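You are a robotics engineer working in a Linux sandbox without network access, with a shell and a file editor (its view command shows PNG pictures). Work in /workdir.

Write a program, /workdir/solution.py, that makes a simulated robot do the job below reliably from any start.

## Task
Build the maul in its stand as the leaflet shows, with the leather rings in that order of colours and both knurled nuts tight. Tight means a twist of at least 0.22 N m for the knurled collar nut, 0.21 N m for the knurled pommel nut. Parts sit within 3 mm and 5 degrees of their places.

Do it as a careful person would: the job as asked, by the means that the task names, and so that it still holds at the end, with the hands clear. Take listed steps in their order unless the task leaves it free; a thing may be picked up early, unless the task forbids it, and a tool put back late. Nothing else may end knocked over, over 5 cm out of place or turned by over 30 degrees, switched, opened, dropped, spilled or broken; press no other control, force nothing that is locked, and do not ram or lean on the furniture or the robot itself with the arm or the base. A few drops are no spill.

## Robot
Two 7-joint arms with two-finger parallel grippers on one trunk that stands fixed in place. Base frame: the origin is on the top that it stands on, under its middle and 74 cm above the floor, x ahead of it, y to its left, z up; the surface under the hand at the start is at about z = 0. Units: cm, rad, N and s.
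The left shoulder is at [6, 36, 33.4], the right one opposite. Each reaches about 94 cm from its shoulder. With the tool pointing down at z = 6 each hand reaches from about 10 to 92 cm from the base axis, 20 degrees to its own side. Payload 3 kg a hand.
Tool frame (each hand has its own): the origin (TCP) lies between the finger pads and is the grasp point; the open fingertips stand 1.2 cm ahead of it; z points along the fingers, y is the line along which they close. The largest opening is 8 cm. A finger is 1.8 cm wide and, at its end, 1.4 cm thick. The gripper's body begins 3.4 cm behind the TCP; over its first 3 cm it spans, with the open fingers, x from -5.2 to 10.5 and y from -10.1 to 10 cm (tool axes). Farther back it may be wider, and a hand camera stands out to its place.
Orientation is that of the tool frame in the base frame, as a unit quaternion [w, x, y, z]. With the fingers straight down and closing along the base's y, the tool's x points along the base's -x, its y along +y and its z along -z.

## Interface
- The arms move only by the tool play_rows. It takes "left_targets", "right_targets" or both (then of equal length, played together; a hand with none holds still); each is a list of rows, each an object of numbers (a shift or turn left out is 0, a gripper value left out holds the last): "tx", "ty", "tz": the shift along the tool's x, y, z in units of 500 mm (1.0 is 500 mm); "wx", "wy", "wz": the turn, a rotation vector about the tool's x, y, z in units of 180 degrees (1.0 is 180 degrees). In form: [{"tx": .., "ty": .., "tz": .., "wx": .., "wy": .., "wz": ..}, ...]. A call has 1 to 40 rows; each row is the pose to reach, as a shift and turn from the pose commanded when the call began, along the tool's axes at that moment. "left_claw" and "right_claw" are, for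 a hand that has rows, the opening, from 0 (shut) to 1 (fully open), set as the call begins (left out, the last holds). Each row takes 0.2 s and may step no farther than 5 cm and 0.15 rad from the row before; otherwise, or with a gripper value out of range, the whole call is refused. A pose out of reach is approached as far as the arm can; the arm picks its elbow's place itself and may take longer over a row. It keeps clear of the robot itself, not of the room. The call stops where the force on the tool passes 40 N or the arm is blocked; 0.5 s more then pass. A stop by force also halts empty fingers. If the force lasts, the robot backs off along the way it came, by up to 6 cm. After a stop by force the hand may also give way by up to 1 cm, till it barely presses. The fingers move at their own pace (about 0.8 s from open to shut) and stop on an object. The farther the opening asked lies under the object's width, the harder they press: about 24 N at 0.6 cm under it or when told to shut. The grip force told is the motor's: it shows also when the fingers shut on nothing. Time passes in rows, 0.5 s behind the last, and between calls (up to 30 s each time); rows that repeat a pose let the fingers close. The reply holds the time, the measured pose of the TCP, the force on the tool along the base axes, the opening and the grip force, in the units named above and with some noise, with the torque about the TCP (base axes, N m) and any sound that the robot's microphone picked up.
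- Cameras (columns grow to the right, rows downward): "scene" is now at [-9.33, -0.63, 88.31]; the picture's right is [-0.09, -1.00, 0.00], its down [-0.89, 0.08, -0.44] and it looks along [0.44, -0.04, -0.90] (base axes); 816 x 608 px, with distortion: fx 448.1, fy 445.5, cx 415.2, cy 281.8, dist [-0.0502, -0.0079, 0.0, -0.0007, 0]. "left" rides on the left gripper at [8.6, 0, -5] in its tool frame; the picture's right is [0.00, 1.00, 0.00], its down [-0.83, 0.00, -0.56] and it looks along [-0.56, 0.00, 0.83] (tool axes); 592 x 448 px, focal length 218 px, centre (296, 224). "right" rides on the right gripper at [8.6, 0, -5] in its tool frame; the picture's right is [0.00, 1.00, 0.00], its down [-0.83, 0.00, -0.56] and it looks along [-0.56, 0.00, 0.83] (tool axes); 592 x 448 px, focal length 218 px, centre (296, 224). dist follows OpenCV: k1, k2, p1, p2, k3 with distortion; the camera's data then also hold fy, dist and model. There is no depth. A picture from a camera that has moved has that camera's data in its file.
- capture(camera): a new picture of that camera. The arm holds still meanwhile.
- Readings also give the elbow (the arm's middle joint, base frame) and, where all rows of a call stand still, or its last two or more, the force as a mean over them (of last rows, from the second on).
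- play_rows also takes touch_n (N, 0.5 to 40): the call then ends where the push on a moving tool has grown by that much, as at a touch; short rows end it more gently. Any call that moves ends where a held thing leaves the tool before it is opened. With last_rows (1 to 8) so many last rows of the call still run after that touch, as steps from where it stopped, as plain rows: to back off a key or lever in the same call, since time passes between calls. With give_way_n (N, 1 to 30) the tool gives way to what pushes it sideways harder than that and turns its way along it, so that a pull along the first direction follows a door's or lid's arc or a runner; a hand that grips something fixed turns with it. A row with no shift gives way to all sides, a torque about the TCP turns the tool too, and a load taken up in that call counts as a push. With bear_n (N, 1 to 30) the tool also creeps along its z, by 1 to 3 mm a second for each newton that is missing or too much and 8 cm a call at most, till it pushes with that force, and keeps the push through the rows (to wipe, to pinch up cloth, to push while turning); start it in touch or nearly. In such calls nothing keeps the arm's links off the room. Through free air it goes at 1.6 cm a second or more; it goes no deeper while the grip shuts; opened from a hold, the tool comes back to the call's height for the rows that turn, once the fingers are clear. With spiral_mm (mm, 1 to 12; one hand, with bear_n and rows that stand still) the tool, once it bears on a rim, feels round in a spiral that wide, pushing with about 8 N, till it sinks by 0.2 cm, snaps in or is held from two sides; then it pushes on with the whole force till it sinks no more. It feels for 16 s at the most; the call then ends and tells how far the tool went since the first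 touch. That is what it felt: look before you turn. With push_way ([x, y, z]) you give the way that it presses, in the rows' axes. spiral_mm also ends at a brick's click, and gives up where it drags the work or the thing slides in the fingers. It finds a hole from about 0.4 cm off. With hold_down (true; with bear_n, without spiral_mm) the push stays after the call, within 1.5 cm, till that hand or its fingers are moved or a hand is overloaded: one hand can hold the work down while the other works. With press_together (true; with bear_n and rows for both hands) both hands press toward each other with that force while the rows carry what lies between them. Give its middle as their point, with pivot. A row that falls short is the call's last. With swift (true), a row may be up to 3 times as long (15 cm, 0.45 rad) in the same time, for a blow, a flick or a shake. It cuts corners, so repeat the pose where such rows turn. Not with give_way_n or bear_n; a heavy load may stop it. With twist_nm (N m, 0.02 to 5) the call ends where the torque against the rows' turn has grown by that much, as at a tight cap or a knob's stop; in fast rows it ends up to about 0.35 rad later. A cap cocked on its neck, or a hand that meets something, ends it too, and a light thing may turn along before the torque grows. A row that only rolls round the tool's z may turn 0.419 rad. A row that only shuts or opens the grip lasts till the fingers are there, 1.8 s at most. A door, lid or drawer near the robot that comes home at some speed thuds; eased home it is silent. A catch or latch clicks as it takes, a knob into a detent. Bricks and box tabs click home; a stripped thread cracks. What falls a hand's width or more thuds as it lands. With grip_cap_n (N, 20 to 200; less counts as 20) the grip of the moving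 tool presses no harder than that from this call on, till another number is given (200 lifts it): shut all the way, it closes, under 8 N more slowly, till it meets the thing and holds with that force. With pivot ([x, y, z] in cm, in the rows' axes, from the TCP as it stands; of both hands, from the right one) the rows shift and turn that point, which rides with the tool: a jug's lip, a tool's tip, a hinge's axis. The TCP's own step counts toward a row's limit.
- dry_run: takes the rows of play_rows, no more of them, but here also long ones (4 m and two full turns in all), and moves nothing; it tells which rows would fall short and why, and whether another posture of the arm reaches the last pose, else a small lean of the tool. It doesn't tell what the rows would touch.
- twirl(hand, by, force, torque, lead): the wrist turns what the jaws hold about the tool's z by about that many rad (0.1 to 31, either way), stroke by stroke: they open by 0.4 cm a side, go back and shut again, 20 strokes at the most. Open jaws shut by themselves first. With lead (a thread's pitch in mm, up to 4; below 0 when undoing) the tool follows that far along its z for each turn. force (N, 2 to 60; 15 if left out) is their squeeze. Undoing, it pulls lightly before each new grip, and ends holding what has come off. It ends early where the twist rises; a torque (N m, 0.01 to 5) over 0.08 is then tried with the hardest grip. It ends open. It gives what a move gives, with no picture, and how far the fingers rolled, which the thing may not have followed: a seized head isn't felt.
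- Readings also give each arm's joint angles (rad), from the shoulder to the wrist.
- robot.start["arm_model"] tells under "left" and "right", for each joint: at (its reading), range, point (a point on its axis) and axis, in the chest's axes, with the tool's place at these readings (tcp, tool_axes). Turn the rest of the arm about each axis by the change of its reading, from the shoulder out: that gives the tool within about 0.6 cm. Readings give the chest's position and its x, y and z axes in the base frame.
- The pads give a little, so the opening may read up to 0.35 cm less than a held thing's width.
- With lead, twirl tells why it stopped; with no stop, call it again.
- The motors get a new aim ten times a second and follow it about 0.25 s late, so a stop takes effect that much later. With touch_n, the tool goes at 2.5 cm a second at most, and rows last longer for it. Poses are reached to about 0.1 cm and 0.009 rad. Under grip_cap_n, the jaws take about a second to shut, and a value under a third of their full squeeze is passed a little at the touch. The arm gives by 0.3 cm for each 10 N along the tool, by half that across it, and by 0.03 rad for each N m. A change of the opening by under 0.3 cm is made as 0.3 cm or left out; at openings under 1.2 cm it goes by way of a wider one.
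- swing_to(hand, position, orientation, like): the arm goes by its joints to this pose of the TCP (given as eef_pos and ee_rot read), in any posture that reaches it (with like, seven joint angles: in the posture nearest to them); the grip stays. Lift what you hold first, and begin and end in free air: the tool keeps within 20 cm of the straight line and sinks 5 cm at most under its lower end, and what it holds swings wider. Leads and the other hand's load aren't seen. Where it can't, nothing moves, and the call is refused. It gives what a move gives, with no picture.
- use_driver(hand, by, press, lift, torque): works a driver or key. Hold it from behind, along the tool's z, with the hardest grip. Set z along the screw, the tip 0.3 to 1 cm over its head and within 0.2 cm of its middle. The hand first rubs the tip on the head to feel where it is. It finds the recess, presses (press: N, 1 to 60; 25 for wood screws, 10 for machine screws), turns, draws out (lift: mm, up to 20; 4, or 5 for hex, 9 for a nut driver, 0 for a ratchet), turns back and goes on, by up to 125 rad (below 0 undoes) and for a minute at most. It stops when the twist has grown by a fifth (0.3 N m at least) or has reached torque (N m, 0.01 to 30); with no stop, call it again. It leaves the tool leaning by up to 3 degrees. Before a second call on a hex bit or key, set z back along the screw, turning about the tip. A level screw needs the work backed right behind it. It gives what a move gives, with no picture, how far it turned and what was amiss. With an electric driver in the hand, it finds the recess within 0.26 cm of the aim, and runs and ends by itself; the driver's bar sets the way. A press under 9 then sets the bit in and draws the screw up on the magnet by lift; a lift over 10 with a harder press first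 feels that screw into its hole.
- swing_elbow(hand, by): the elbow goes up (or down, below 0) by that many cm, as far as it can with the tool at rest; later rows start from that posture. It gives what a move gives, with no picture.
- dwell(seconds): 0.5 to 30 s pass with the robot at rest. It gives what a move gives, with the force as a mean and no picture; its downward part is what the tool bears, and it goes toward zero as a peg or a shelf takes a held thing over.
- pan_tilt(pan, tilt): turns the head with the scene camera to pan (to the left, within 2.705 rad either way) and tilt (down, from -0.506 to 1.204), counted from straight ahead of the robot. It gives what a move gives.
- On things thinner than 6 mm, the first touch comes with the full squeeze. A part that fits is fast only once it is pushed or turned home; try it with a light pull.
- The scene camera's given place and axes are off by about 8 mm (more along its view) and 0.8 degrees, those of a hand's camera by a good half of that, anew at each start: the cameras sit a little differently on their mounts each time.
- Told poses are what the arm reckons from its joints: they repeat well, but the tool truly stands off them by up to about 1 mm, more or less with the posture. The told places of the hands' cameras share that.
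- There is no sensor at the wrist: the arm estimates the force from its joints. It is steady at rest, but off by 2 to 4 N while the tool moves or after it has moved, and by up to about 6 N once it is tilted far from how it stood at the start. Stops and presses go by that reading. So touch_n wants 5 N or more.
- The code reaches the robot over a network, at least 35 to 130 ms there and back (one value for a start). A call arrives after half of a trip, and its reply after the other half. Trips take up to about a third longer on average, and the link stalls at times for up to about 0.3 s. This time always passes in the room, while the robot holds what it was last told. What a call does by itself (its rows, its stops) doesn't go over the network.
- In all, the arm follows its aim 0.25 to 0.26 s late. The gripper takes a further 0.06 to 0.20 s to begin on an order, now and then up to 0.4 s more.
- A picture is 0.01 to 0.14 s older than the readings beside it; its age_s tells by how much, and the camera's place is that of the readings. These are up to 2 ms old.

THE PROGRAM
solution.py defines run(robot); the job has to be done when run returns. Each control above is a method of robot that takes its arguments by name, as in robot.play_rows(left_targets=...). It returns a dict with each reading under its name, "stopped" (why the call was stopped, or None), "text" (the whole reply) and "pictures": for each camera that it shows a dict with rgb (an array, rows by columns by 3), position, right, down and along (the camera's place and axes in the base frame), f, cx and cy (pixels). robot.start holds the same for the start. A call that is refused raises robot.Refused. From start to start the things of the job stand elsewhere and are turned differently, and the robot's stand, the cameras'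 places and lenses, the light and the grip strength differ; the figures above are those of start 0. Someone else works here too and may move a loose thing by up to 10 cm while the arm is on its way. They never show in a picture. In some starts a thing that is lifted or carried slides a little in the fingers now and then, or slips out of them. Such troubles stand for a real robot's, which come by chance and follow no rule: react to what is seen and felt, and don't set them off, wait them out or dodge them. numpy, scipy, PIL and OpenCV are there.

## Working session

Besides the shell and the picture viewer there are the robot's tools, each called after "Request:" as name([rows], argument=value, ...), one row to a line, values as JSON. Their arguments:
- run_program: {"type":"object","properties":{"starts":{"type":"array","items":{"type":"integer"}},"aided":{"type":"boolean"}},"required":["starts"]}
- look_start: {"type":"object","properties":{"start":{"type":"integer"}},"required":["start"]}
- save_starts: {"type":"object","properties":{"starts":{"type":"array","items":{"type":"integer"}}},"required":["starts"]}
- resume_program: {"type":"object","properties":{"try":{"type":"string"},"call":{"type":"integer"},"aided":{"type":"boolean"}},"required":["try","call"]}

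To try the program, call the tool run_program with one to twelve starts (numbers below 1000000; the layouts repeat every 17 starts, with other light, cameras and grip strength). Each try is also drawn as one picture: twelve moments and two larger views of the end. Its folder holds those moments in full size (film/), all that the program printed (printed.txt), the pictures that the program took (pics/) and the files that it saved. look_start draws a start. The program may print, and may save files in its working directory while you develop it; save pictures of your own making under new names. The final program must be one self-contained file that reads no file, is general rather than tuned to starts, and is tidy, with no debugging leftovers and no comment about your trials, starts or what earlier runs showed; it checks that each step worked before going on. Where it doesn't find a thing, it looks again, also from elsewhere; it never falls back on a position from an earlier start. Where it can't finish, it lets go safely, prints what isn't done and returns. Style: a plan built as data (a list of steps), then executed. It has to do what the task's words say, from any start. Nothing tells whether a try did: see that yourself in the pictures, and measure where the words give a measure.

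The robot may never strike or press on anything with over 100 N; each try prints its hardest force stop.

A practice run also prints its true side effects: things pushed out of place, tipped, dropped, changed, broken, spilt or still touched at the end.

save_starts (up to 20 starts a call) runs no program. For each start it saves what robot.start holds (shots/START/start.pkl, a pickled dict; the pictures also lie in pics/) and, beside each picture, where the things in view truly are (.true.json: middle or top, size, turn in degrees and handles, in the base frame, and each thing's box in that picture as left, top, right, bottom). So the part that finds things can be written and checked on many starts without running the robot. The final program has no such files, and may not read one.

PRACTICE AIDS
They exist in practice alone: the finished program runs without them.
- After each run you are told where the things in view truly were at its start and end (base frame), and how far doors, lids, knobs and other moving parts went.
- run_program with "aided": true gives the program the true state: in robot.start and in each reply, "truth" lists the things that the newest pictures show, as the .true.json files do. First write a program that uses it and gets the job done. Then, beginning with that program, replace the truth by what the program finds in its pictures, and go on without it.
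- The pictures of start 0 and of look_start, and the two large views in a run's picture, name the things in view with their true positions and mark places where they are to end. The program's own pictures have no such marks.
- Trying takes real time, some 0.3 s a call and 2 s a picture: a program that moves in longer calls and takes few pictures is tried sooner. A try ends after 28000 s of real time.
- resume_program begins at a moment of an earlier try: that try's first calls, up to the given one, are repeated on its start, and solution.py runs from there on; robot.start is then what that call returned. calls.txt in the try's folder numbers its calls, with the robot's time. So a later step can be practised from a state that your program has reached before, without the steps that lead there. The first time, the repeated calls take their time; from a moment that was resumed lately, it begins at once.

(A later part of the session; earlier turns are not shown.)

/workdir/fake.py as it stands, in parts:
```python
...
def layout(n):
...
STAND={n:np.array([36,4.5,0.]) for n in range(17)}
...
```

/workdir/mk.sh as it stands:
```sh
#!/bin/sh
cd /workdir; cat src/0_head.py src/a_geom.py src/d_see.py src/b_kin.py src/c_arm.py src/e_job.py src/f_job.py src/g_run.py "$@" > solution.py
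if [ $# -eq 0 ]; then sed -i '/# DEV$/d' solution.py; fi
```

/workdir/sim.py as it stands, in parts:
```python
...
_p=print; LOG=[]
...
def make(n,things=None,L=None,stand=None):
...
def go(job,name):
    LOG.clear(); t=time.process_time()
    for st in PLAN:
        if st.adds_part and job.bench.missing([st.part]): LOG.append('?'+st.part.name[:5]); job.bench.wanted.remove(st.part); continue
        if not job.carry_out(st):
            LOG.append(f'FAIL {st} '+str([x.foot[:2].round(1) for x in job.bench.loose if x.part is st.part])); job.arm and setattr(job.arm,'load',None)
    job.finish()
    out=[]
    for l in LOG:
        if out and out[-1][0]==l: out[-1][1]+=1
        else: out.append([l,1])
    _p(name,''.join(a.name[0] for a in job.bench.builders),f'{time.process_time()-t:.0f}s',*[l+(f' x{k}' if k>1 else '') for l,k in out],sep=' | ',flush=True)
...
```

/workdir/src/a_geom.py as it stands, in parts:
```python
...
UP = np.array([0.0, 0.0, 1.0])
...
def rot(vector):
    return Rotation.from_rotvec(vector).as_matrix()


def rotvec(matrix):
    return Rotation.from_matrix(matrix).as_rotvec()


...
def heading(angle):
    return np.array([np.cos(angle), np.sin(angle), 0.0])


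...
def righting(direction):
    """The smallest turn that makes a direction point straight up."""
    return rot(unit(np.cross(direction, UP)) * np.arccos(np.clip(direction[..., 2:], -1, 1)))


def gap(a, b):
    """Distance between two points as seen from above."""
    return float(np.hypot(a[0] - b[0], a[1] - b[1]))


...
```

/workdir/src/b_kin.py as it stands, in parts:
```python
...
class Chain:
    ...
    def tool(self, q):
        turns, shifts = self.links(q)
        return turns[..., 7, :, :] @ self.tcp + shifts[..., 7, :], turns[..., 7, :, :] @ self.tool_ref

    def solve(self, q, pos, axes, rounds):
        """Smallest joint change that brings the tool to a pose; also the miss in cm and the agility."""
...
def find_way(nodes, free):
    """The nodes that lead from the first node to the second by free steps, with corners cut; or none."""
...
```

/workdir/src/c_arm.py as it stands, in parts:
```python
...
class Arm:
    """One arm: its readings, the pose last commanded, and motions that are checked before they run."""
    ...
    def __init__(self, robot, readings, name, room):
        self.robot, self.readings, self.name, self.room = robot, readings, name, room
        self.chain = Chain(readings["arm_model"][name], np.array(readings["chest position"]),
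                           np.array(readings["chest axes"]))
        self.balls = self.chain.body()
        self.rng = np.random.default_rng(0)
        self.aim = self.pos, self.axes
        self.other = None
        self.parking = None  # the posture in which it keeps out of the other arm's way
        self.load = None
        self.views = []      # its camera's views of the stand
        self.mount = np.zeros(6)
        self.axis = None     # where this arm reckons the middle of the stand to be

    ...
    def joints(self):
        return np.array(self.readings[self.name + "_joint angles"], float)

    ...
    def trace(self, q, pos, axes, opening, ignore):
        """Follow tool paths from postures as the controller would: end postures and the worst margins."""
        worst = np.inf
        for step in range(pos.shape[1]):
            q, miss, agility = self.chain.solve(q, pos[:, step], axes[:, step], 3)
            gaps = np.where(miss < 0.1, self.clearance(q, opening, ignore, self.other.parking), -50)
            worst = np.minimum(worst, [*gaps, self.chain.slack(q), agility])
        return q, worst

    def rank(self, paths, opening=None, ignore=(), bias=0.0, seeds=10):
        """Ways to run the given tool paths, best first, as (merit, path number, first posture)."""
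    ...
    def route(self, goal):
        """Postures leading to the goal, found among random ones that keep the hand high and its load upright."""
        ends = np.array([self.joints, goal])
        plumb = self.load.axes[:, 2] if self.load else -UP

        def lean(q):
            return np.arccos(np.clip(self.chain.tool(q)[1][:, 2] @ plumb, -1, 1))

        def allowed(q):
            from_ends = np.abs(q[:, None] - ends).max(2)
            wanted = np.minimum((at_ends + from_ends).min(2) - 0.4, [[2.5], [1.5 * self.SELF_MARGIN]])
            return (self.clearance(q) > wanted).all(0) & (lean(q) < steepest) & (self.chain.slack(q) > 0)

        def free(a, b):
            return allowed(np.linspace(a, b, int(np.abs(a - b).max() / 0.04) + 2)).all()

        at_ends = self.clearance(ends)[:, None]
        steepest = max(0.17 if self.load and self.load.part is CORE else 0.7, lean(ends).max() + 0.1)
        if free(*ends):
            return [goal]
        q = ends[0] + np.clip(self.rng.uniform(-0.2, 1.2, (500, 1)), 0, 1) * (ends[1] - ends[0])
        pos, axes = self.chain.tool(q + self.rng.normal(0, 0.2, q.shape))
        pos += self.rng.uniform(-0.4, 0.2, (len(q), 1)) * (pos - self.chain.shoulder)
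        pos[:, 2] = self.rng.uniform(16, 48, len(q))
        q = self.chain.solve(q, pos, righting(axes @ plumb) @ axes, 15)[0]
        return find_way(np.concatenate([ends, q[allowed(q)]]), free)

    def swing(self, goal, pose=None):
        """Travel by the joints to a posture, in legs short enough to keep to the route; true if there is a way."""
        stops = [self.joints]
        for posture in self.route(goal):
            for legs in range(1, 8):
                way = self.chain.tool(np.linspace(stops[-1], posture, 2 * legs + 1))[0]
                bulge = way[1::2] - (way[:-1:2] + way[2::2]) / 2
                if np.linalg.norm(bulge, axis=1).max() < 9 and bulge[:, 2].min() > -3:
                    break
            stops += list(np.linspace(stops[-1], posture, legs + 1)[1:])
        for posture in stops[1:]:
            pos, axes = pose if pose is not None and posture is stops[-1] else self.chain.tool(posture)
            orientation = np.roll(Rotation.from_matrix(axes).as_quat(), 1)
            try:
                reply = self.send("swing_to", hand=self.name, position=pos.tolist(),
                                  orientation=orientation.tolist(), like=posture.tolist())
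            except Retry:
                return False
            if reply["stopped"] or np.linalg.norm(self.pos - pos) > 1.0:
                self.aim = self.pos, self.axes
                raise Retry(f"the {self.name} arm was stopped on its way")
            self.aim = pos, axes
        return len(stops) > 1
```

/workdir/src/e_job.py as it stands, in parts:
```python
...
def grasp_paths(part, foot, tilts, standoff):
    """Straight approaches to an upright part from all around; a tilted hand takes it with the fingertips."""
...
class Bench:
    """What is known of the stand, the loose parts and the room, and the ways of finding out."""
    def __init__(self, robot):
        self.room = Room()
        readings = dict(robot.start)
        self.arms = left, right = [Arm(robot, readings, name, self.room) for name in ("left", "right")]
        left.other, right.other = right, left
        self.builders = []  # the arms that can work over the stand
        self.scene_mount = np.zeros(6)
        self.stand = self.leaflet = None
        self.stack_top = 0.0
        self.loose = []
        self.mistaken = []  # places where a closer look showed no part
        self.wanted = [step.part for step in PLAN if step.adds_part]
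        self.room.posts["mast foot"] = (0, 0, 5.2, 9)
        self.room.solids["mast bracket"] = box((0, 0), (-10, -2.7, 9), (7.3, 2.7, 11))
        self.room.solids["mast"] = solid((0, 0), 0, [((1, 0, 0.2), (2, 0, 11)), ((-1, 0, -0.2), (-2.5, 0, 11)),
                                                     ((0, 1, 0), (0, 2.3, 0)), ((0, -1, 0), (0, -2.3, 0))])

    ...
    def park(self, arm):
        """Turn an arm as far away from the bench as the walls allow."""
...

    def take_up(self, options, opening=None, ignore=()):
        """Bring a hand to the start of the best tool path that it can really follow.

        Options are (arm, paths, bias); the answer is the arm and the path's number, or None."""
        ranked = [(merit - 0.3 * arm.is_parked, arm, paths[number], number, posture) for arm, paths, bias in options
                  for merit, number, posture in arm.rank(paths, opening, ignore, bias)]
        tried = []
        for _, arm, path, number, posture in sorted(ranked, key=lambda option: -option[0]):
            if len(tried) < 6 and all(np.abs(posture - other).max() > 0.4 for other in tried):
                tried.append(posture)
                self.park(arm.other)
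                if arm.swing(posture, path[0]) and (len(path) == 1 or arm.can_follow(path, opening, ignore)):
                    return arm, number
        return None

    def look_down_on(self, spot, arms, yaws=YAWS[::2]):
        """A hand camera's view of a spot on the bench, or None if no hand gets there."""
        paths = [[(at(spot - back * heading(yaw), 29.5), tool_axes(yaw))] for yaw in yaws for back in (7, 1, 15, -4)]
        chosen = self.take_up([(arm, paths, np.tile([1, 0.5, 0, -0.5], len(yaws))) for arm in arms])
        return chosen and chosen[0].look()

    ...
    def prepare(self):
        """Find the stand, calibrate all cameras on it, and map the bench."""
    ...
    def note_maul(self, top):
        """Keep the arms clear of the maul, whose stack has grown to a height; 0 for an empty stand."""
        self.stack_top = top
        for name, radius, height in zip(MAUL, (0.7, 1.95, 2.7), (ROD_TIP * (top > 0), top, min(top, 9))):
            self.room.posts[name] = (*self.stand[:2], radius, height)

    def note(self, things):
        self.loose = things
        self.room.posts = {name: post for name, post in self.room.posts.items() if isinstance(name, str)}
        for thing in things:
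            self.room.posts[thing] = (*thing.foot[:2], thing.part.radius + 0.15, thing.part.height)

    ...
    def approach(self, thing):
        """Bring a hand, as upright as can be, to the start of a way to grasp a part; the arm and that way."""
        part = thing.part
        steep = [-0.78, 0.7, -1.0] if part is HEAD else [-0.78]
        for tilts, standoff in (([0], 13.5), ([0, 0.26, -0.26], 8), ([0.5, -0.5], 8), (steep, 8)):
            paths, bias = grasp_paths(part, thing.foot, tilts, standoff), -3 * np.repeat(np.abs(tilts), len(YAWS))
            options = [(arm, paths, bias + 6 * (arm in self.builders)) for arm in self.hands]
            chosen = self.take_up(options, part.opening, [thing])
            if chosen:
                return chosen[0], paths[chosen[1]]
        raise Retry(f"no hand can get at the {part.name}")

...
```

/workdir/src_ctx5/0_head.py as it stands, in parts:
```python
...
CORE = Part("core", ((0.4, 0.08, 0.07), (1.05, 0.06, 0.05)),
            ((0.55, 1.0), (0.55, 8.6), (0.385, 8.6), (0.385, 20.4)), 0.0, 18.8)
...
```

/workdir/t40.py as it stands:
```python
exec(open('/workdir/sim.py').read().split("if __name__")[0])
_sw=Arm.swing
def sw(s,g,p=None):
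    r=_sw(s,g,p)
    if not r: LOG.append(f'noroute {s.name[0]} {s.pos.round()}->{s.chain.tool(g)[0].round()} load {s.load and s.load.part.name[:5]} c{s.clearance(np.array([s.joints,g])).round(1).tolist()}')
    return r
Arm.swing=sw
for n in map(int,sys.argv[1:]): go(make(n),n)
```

```bash
cd /workdir; python3 - <<'E'
def sub(f,a,b,n=1):
    s=open(f).read(); assert s.count(a)>=1,(f,a); assert n==0 or s.count(a)==n,(f,a,s.count(a)); open(f,'w').write(s.replace(a,b))
c='src/c_arm.py'
sub(c,'''        q = ends[0] + np.clip(self.rng.uniform(-0.2, 1.2, (500, 1)), 0, 1) * (ends[1] - ends[0])
        pos, axes = self.chain.tool(q + self.rng.normal(0, 0.2, q.shape))
        pos += self.rng.uniform(-0.4, 0.2, (len(q), 1)) * (pos - self.chain.shoulder)
        pos[:, 2] = self.rng.uniform(16, 48, len(q))
        q = self.chain.solve(q, pos, righting(axes @ plumb) @ axes, 15)[0]
''','''        q = ends[0] + np.clip(self.rng.uniform(-0.25, 1.25, (800, 1)), 0, 1) * (ends[1] - ends[0])
        spread, shake = self.rng.uniform(0, 1, (len(q), 1)), self.rng.normal(0, 0.3, (2, *q.shape))
        pos, axes = self.chain.tool(q + spread * shake[0])
        pos += spread * self.rng.uniform(-0.5, 0.5, spread.shape) * (pos - self.chain.shoulder)
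        pos[:, 2] = self.rng.uniform(12, 48, len(q))
        q = self.chain.solve(q + spread * shake[1], pos, righting(axes @ plumb) @ axes, 10)[0]
''')
E
export OMP_NUM_THREADS=1 OPENBLAS_NUM_THREADS=1; (python3 t40.py 9 2 > v/s1.txt &  python3 t40.py 16 14 11 > v/s2.txt; wait); cat v/s1.txt v/s2.txt | cut -c1-1500
```

```text
9 | rl | 27s | <nylon [22. 38.] r 0.3> | noroute l [-18.  89.  42.]->[ -1. -17.  15.] load None c[[26.0, 2.0], [43.0, 4.4]] | noroute l [-18.  89.  42.]->[ -1. -17.  15.] load None c[[26.0, 1.7], [43.0, 3.5]] | <brown [ -1. -17.] r 0.5> | noroute r [ -5. -15.   9.]->[33. 17. 14.] load brown c[[1.4, 6.6], [7.3, 6.8]] | noroute r [ -5. -15.   9.]->[33. 17. 14.] load brown c[[1.4, 2.5], [7.3, 6.8]] | noroute r [ -5. -15.   9.]->[33. 17. 14.] load brown c[[1.4, 4.6], [7.3, 6.3]] | noroute r [ -5. -15.   9.]->[33. 17. 14.] load brown c[[1.4, 7.0], [7.3, 17.4]] | noroute r [ -5. -15.   9.]->[33. 17. 14.] load brown c[[1.4, 7.0], [7.3, 16.1]] | noroute r [ -5. -15.   9.]->[33. 16. 14.] load brown c[[1.4, 4.7], [7.3, 19.5]] | noroute r [ -5. -15.   9.]->[21. -8. 14.] load brown c[[1.4, 3.1], [7.3, 14.4]] | noroute r [ -5. -15.   9.]->[21. -8. 14.] load brown c[[1.4, 5.0], [7.3, 11.0]]
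2 | rl | 20s | <core [27. 40.] r 0.3> | the way to the brown leather ring is not clear x2 | <butt  [34. 42.] r 0.3>
16 | l | 16s | <core [25. 53.] l 0.3> | <nylon [11. 64.] l 0.3> | <red l [19. 48.] l 0.5> | <brown [30. 28.] r 0.0> | <black [14. 19.] r 0.0> | the way to the butt plate is not clear
14 | rl | 19s | <core [24. 37.] r 0.3> | <black [ 51. -19.] l 0.3> | <red l [9. 2.] l 0.5>
11 | rl | 19s | <brown [37. 19.] r 0.3> | <cream [18. 28.] r 0.3>
```

```bash
cd /workdir; python3 - <<'E'
def sub(f,a,b,n=1):
    s=open(f).read(); assert s.count(a)>=1,(f,a); assert n==0 or s.count(a)==n,(f,a,s.count(a)); open(f,'w').write(s.replace(a,b))
sub('src/e_job.py','''[((1, 0, 0.2), (2, 0, 11)), ((-1, 0, -0.2), (-2.5, 0, 11)),
                                                     ((0, 1, 0), (0, 2.3, 0)), ((0, -1, 0), (0, -2.3, 0))])''','''[((1, 0, 0.2), (1.5, 0, 11)), ((-1, 0, -0.2), (-2, 0, 11)),
                                                     ((0, 1, 0), (0, 1.7, 0)), ((0, -1, 0), (0, -1.7, 0))])''')
E
cat > t39.py <<'E'
exec(open('/workdir/sim.py').read().split("if __name__")[0])
job=make(9); b=job.bench; b.prepare(); [b.park(a) for a in b.arms]
th=min(b.loose,key=lambda t:gap(t.foot,[-1,-16])); b.note([th]); b.note_maul(14)
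_p(b.arms[0].chain.low,b.arms[0].chain.high)
for arm,cases in ((b.arms[0],((-0.26,255),(-0.26,285),(0.5,210),(-0.5,45),(-0.26,60))),(b.arms[1],((-0.26,45),(-0.26,60),(-0.26,90),(0.5,225),(-0.5,60),(-0.5,120)))):
    b.park(arm.other); b.look_down_on(np.array([24,-12,0.]),[arm]); q0=arm.joints; p0,A0=arm.aim
    for tilt,y in cases:
        P=grasp_paths(th.part,th.foot,[tilt],8)[y//15]; p,A=P[0]; w=rotvec(A0.T@A); q=q0[None]
        for s in np.linspace(0,1,40): q=arm.chain.solve(q,p0+s*(p-p0),A0@rot(s*w),3)[0]
        q,W=arm.trace(q,np.array([[p for p,_ in P]]),np.array([[a for _,a in P]]),4.6,[th]); _p(arm.name[0],tilt,y,q[0],W[:,0])
E
python3 t39.py
```

```text
[-2.86 -1.73 -2.86  0.1  -2.86 -0.58 -3.65] [2.86 1.73 2.86 3.04 2.86 3.12 2.08]
l -0.26 255 [ 1.49  0.64  0.21  2.03 -0.24  0.75  0.05] [-1.82 -3.1   1.    1.38]
l -0.26 285 [ 1.47  0.63  0.21  2.05 -0.05  0.71  0.39] [-0.75 -3.23  0.98  1.34]
l 0.5 210 [ 1.33  0.6   0.38  2.24  1.3   0.21 -2.27] [-0.76  2.49  0.64  0.57]
l -0.5 45 [1.38 0.61 0.38 2.19 1.73 0.1  0.73] [-2.69  4.43  0.62  0.4 ]
l -0.26 60 [ 1.44  0.58  0.22  2.38 -0.05 -0.04 -3.58] [-6.48  3.17  0.02  0.37]
r -0.26 45 [ 1.02  0.32  0.89  3.06  0.91 -0.02  0.2 ] [ 2.27  2.5  -0.08  0.05]
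r -0.26 60 [1.12 0.26 0.7  3.1  0.41 0.04 0.37] [ 2.17  2.7  -0.06  0.05]
r -0.26 90 [ 1.27  0.23  0.4   3.06 -0.45  0.14  0.55] [-50.   -50.    -0.06   0.05]
r 0.5 225 [ 1.63  0.21  0.16  2.96  1.01  0.46 -3.15] [-0.22  4.43  0.04  0.23]
r -0.5 60 [0.92 0.29 0.72 2.98 0.25 0.36 0.36] [-0.65  5.56  0.05  0.15]
r -0.5 120 [ 0.93  0.38  0.8   2.87 -0.75  0.65  0.41] [-2.04  5.2   0.16  0.13]
```

```bash
cd /workdir; python3 - <<'E'
def sub(f,a,b,n=1):
    s=open(f).read(); assert s.count(a)>=1,(f,a); assert n==0 or s.count(a)==n,(f,a,s.count(a)); open(f,'w').write(s.replace(a,b))
c='src/c_arm.py'
sub(c,'is CORE else 0.7,','is CORE else 1.1,')
sub(c,'''        return find_way(np.concatenate([ends, q[allowed(q)]]), free)''','''        q = np.array([*q, *self.visited[-20:]])
        return find_way(np.concatenate([ends, q[allowed(q)]]), free)''')
sub(c,'''        self.load = None
''','''        self.visited = []    # postures that its swings have passed through
        self.load = None
''')
sub(c,'''        for posture in stops[1:]:
''','''        self.visited += stops[:-1]
        for posture in stops[1:]:
''')
e='src/e_job.py'
sub(e,'''    def take_up(self, options, opening=None, ignore=()):''','''    def take_up(self, options, opening=None, ignore=(), seeds=10):''')
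sub(e,'arm.rank(paths, opening, ignore, bias)]','arm.rank(paths, opening, ignore, bias, seeds)]')
sub(e,'self.take_up(options, part.opening, [thing])','self.take_up(options, part.opening, [thing], 10 * len(tilts) + 10)')
E
cat >> t40.py <<'E'
E
python3 - <<'E'
s=open('/workdir/t40.py').read()
s=s.replace("for n in map","""_cf=Arm.can_follow
def cf(s,path,o=None,ig=()):
    r=_cf(s,path,o,ig)
    if not r: LOG.append(f'cf{len(path)} {s.name[0]} {s.joints} '+str(s.trace(s.joints[None],np.array([[p for p,_ in path]]),np.array([[a for _,a in path]]),o,ig)[1][:,0]))
    return r
Arm.can_follow=cf
for n in map""")
open('/workdir/t40.py','w').write(s)
E
export OMP_NUM_THREADS=1 OPENBLAS_NUM_THREADS=1; (python3 t40.py 9 2 12 > v/s1.txt &  python3 t40.py 16 14 11 10 > v/s2.txt; wait); cat v/s1.txt v/s2.txt | cut -c1-1100
```

```text
9 | rl | 29s | <nylon [22. 38.] r 0.3> | noroute l [-18.  89.  42.]->[ -1. -17.   9.] load None c[[26.0, 2.7], [43.0, 5.2]] | <brown [ -1. -17.] l 0.3>
2 | rl | 31s | <core [27. 40.] r 0.3> | cf3 l [-0.37 -0.11  1.    2.71  0.19  0.5   0.2 ] [-50.   -50.     0.38   0.33] | the way to the brown leather ring is not clear | cf5 l [-0.49 -0.13  1.13  2.7   0.25  0.51  0.16] [-50.   -50.     0.33   0.23] | noroute l [-18.  89.  42.]->[ 29. -30.  15.] load None c[[26.1, 12.6], [43.0, 6.5]] | <butt  [34. 42.] l 0.3>
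12 | rl | 23s | <pomme [22. 42.] l 0.3>
16 | l | 35s | <core [25. 53.] l 0.3> | <nylon [11. 64.] l 0.3> | <red l [19. 48.] l 0.3> | <brown [30. 28.] r 0.0> | <black [14. 19.] r 0.0> | cf3 l [-1.61 -0.1   0.99  2.7   0.18  0.5  -1.3 ] [-50.   -50.     0.39   0.33] | the way to the butt plate is not clear | cf3 l [-1.6  -0.1   0.99  2.7   0.18  0.5  -1.29] [-50.   -50.     0.39   0.33] | the way to the butt plate is not clear | cf3 l [-1.62 -0.1   1.01  2.7   0.18  0.5  -1.04] [-50.   -50.     0.39   0.33] | the way to the butt plate is not clear | cf3 l [-1.57 -0.1   0.95  2.7   0.16  0.5  -0.24] [-50.   -50.     0.39   0.33] | the way to the butt plate is not clear | cf3 l [-1.58 -0.1   0.96  2.7   0.17  0.5  -1.29] [-50.   -50.     0.39   0.33] | the way to the butt plate is not clear | cf3 l [-1.54 -0.09  0.92  2.7   0.15  0.5  -1.28] [-50.   -50.     0.38   0.33] | the way to the butt plate is not clear | cf3 l [-1.57 -0.1   0.95  2.7   0.16  0.5  -0.5 ] [-50.   -50.     0.39   0.33] | the way to the butt plate is not clear
14 | rl | 36s | <core [24. 37.] r 0.3> | <black [ 51. -19.] l 0.3> | <red l [9. 2.] l 0.5>
11 | rl | 32s | <brown [37. 19.] r 0.3> | <cream [18. 28.] r 0.3>
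10 | rl | 28s | <nylon [14. 26.] r 0.3> | <black [12. -7.] l 0.3>
```

```bash
cd /workdir; python3 - <<'E'
def sub(f,a,b,n=1):
    s=open(f).read(); assert s.count(a)>=1,(f,a); assert n==0 or s.count(a)==n,(f,a,s.count(a)); open(f,'w').write(s.replace(a,b))
c='src/c_arm.py'
sub(c,'pos[:, step], axes[:, step], 3)','pos[:, step], axes[:, step], 4)')
sub(c,'np.where(miss < 0.1, self.clearance','np.where(miss < 0.3, self.clearance')
E
cat > t41.py <<'E'
"""every part shifted by up to 10 cm, as the person might"""
exec(open('/workdir/sim.py').read().split("if __name__")[0])
for k in map(int,sys.argv[1:]):
    n=k%17; rng=np.random.default_rng(k); T,L=layout(n); S=STAND[n]
    for t in T:
        for _ in range(30):
            p=t.foot+rng.uniform(4,10)*heading(rng.uniform(0,7)); l=(p-L.edge)@rot(L.yaw*UP)
            if all(gap(p,o.foot)>o.part.radius+t.part.radius+2.5 for o in T if o is not t) and (abs(p-S)[:2]>[6.5,9]).any() and (l[0]<-4 or abs(l[1])>24) and gap(p,[0,0])>10 and min(gap(p,[6,36]),gap(p,[6,-36]),gap(p,[0,36]),gap(p,[0,-36]))>13 and p[0]>-3 and -41<p[1]-S[1]<37: t.foot=p; break
    job=make(n,T,L); _app2=Bench.approach
    go(job,k)
E
sed -i "s/    for l in LOG:/    for l in LOG:\n        if os.environ.get('Q') and l[0]=='<': continue/" sim.py
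export Q=1 OMP_NUM_THREADS=1 OPENBLAS_NUM_THREADS=1; (python3 t41.py 100 101 102 103 104 105 106 107 108 > v/s1.txt 2>&1 &  python3 t41.py 109 110 111 112 113 114 115 116 > v/s2.txt 2>&1; wait); cat v/s1.txt v/s2.txt | cut -c1-400
```

```text
100 | rl | 24s
101 | l | 30s | the way to the brown leather ring is not clear | the way to the red leather ring is not clear
102 | rl | 23s
103 | rl | 18s
104 | rl | 25s
105 | rl | 25s
106 | rl | 15s
107 | rl | 19s
108 | rl | 26s
109 | rl | 23s
110 | rl | 25s
111 | rl | 32s
112 | rl | 15s
113 | rl | 18s
114 | rl | 17s
115 | rl | 21s
116 | rl | 18s
```

```bash
cd /workdir; sh mk.sh devrun.py; python3 -c "import ast;ast.parse(open('solution.py').read())"
```

```text
(no output)
```

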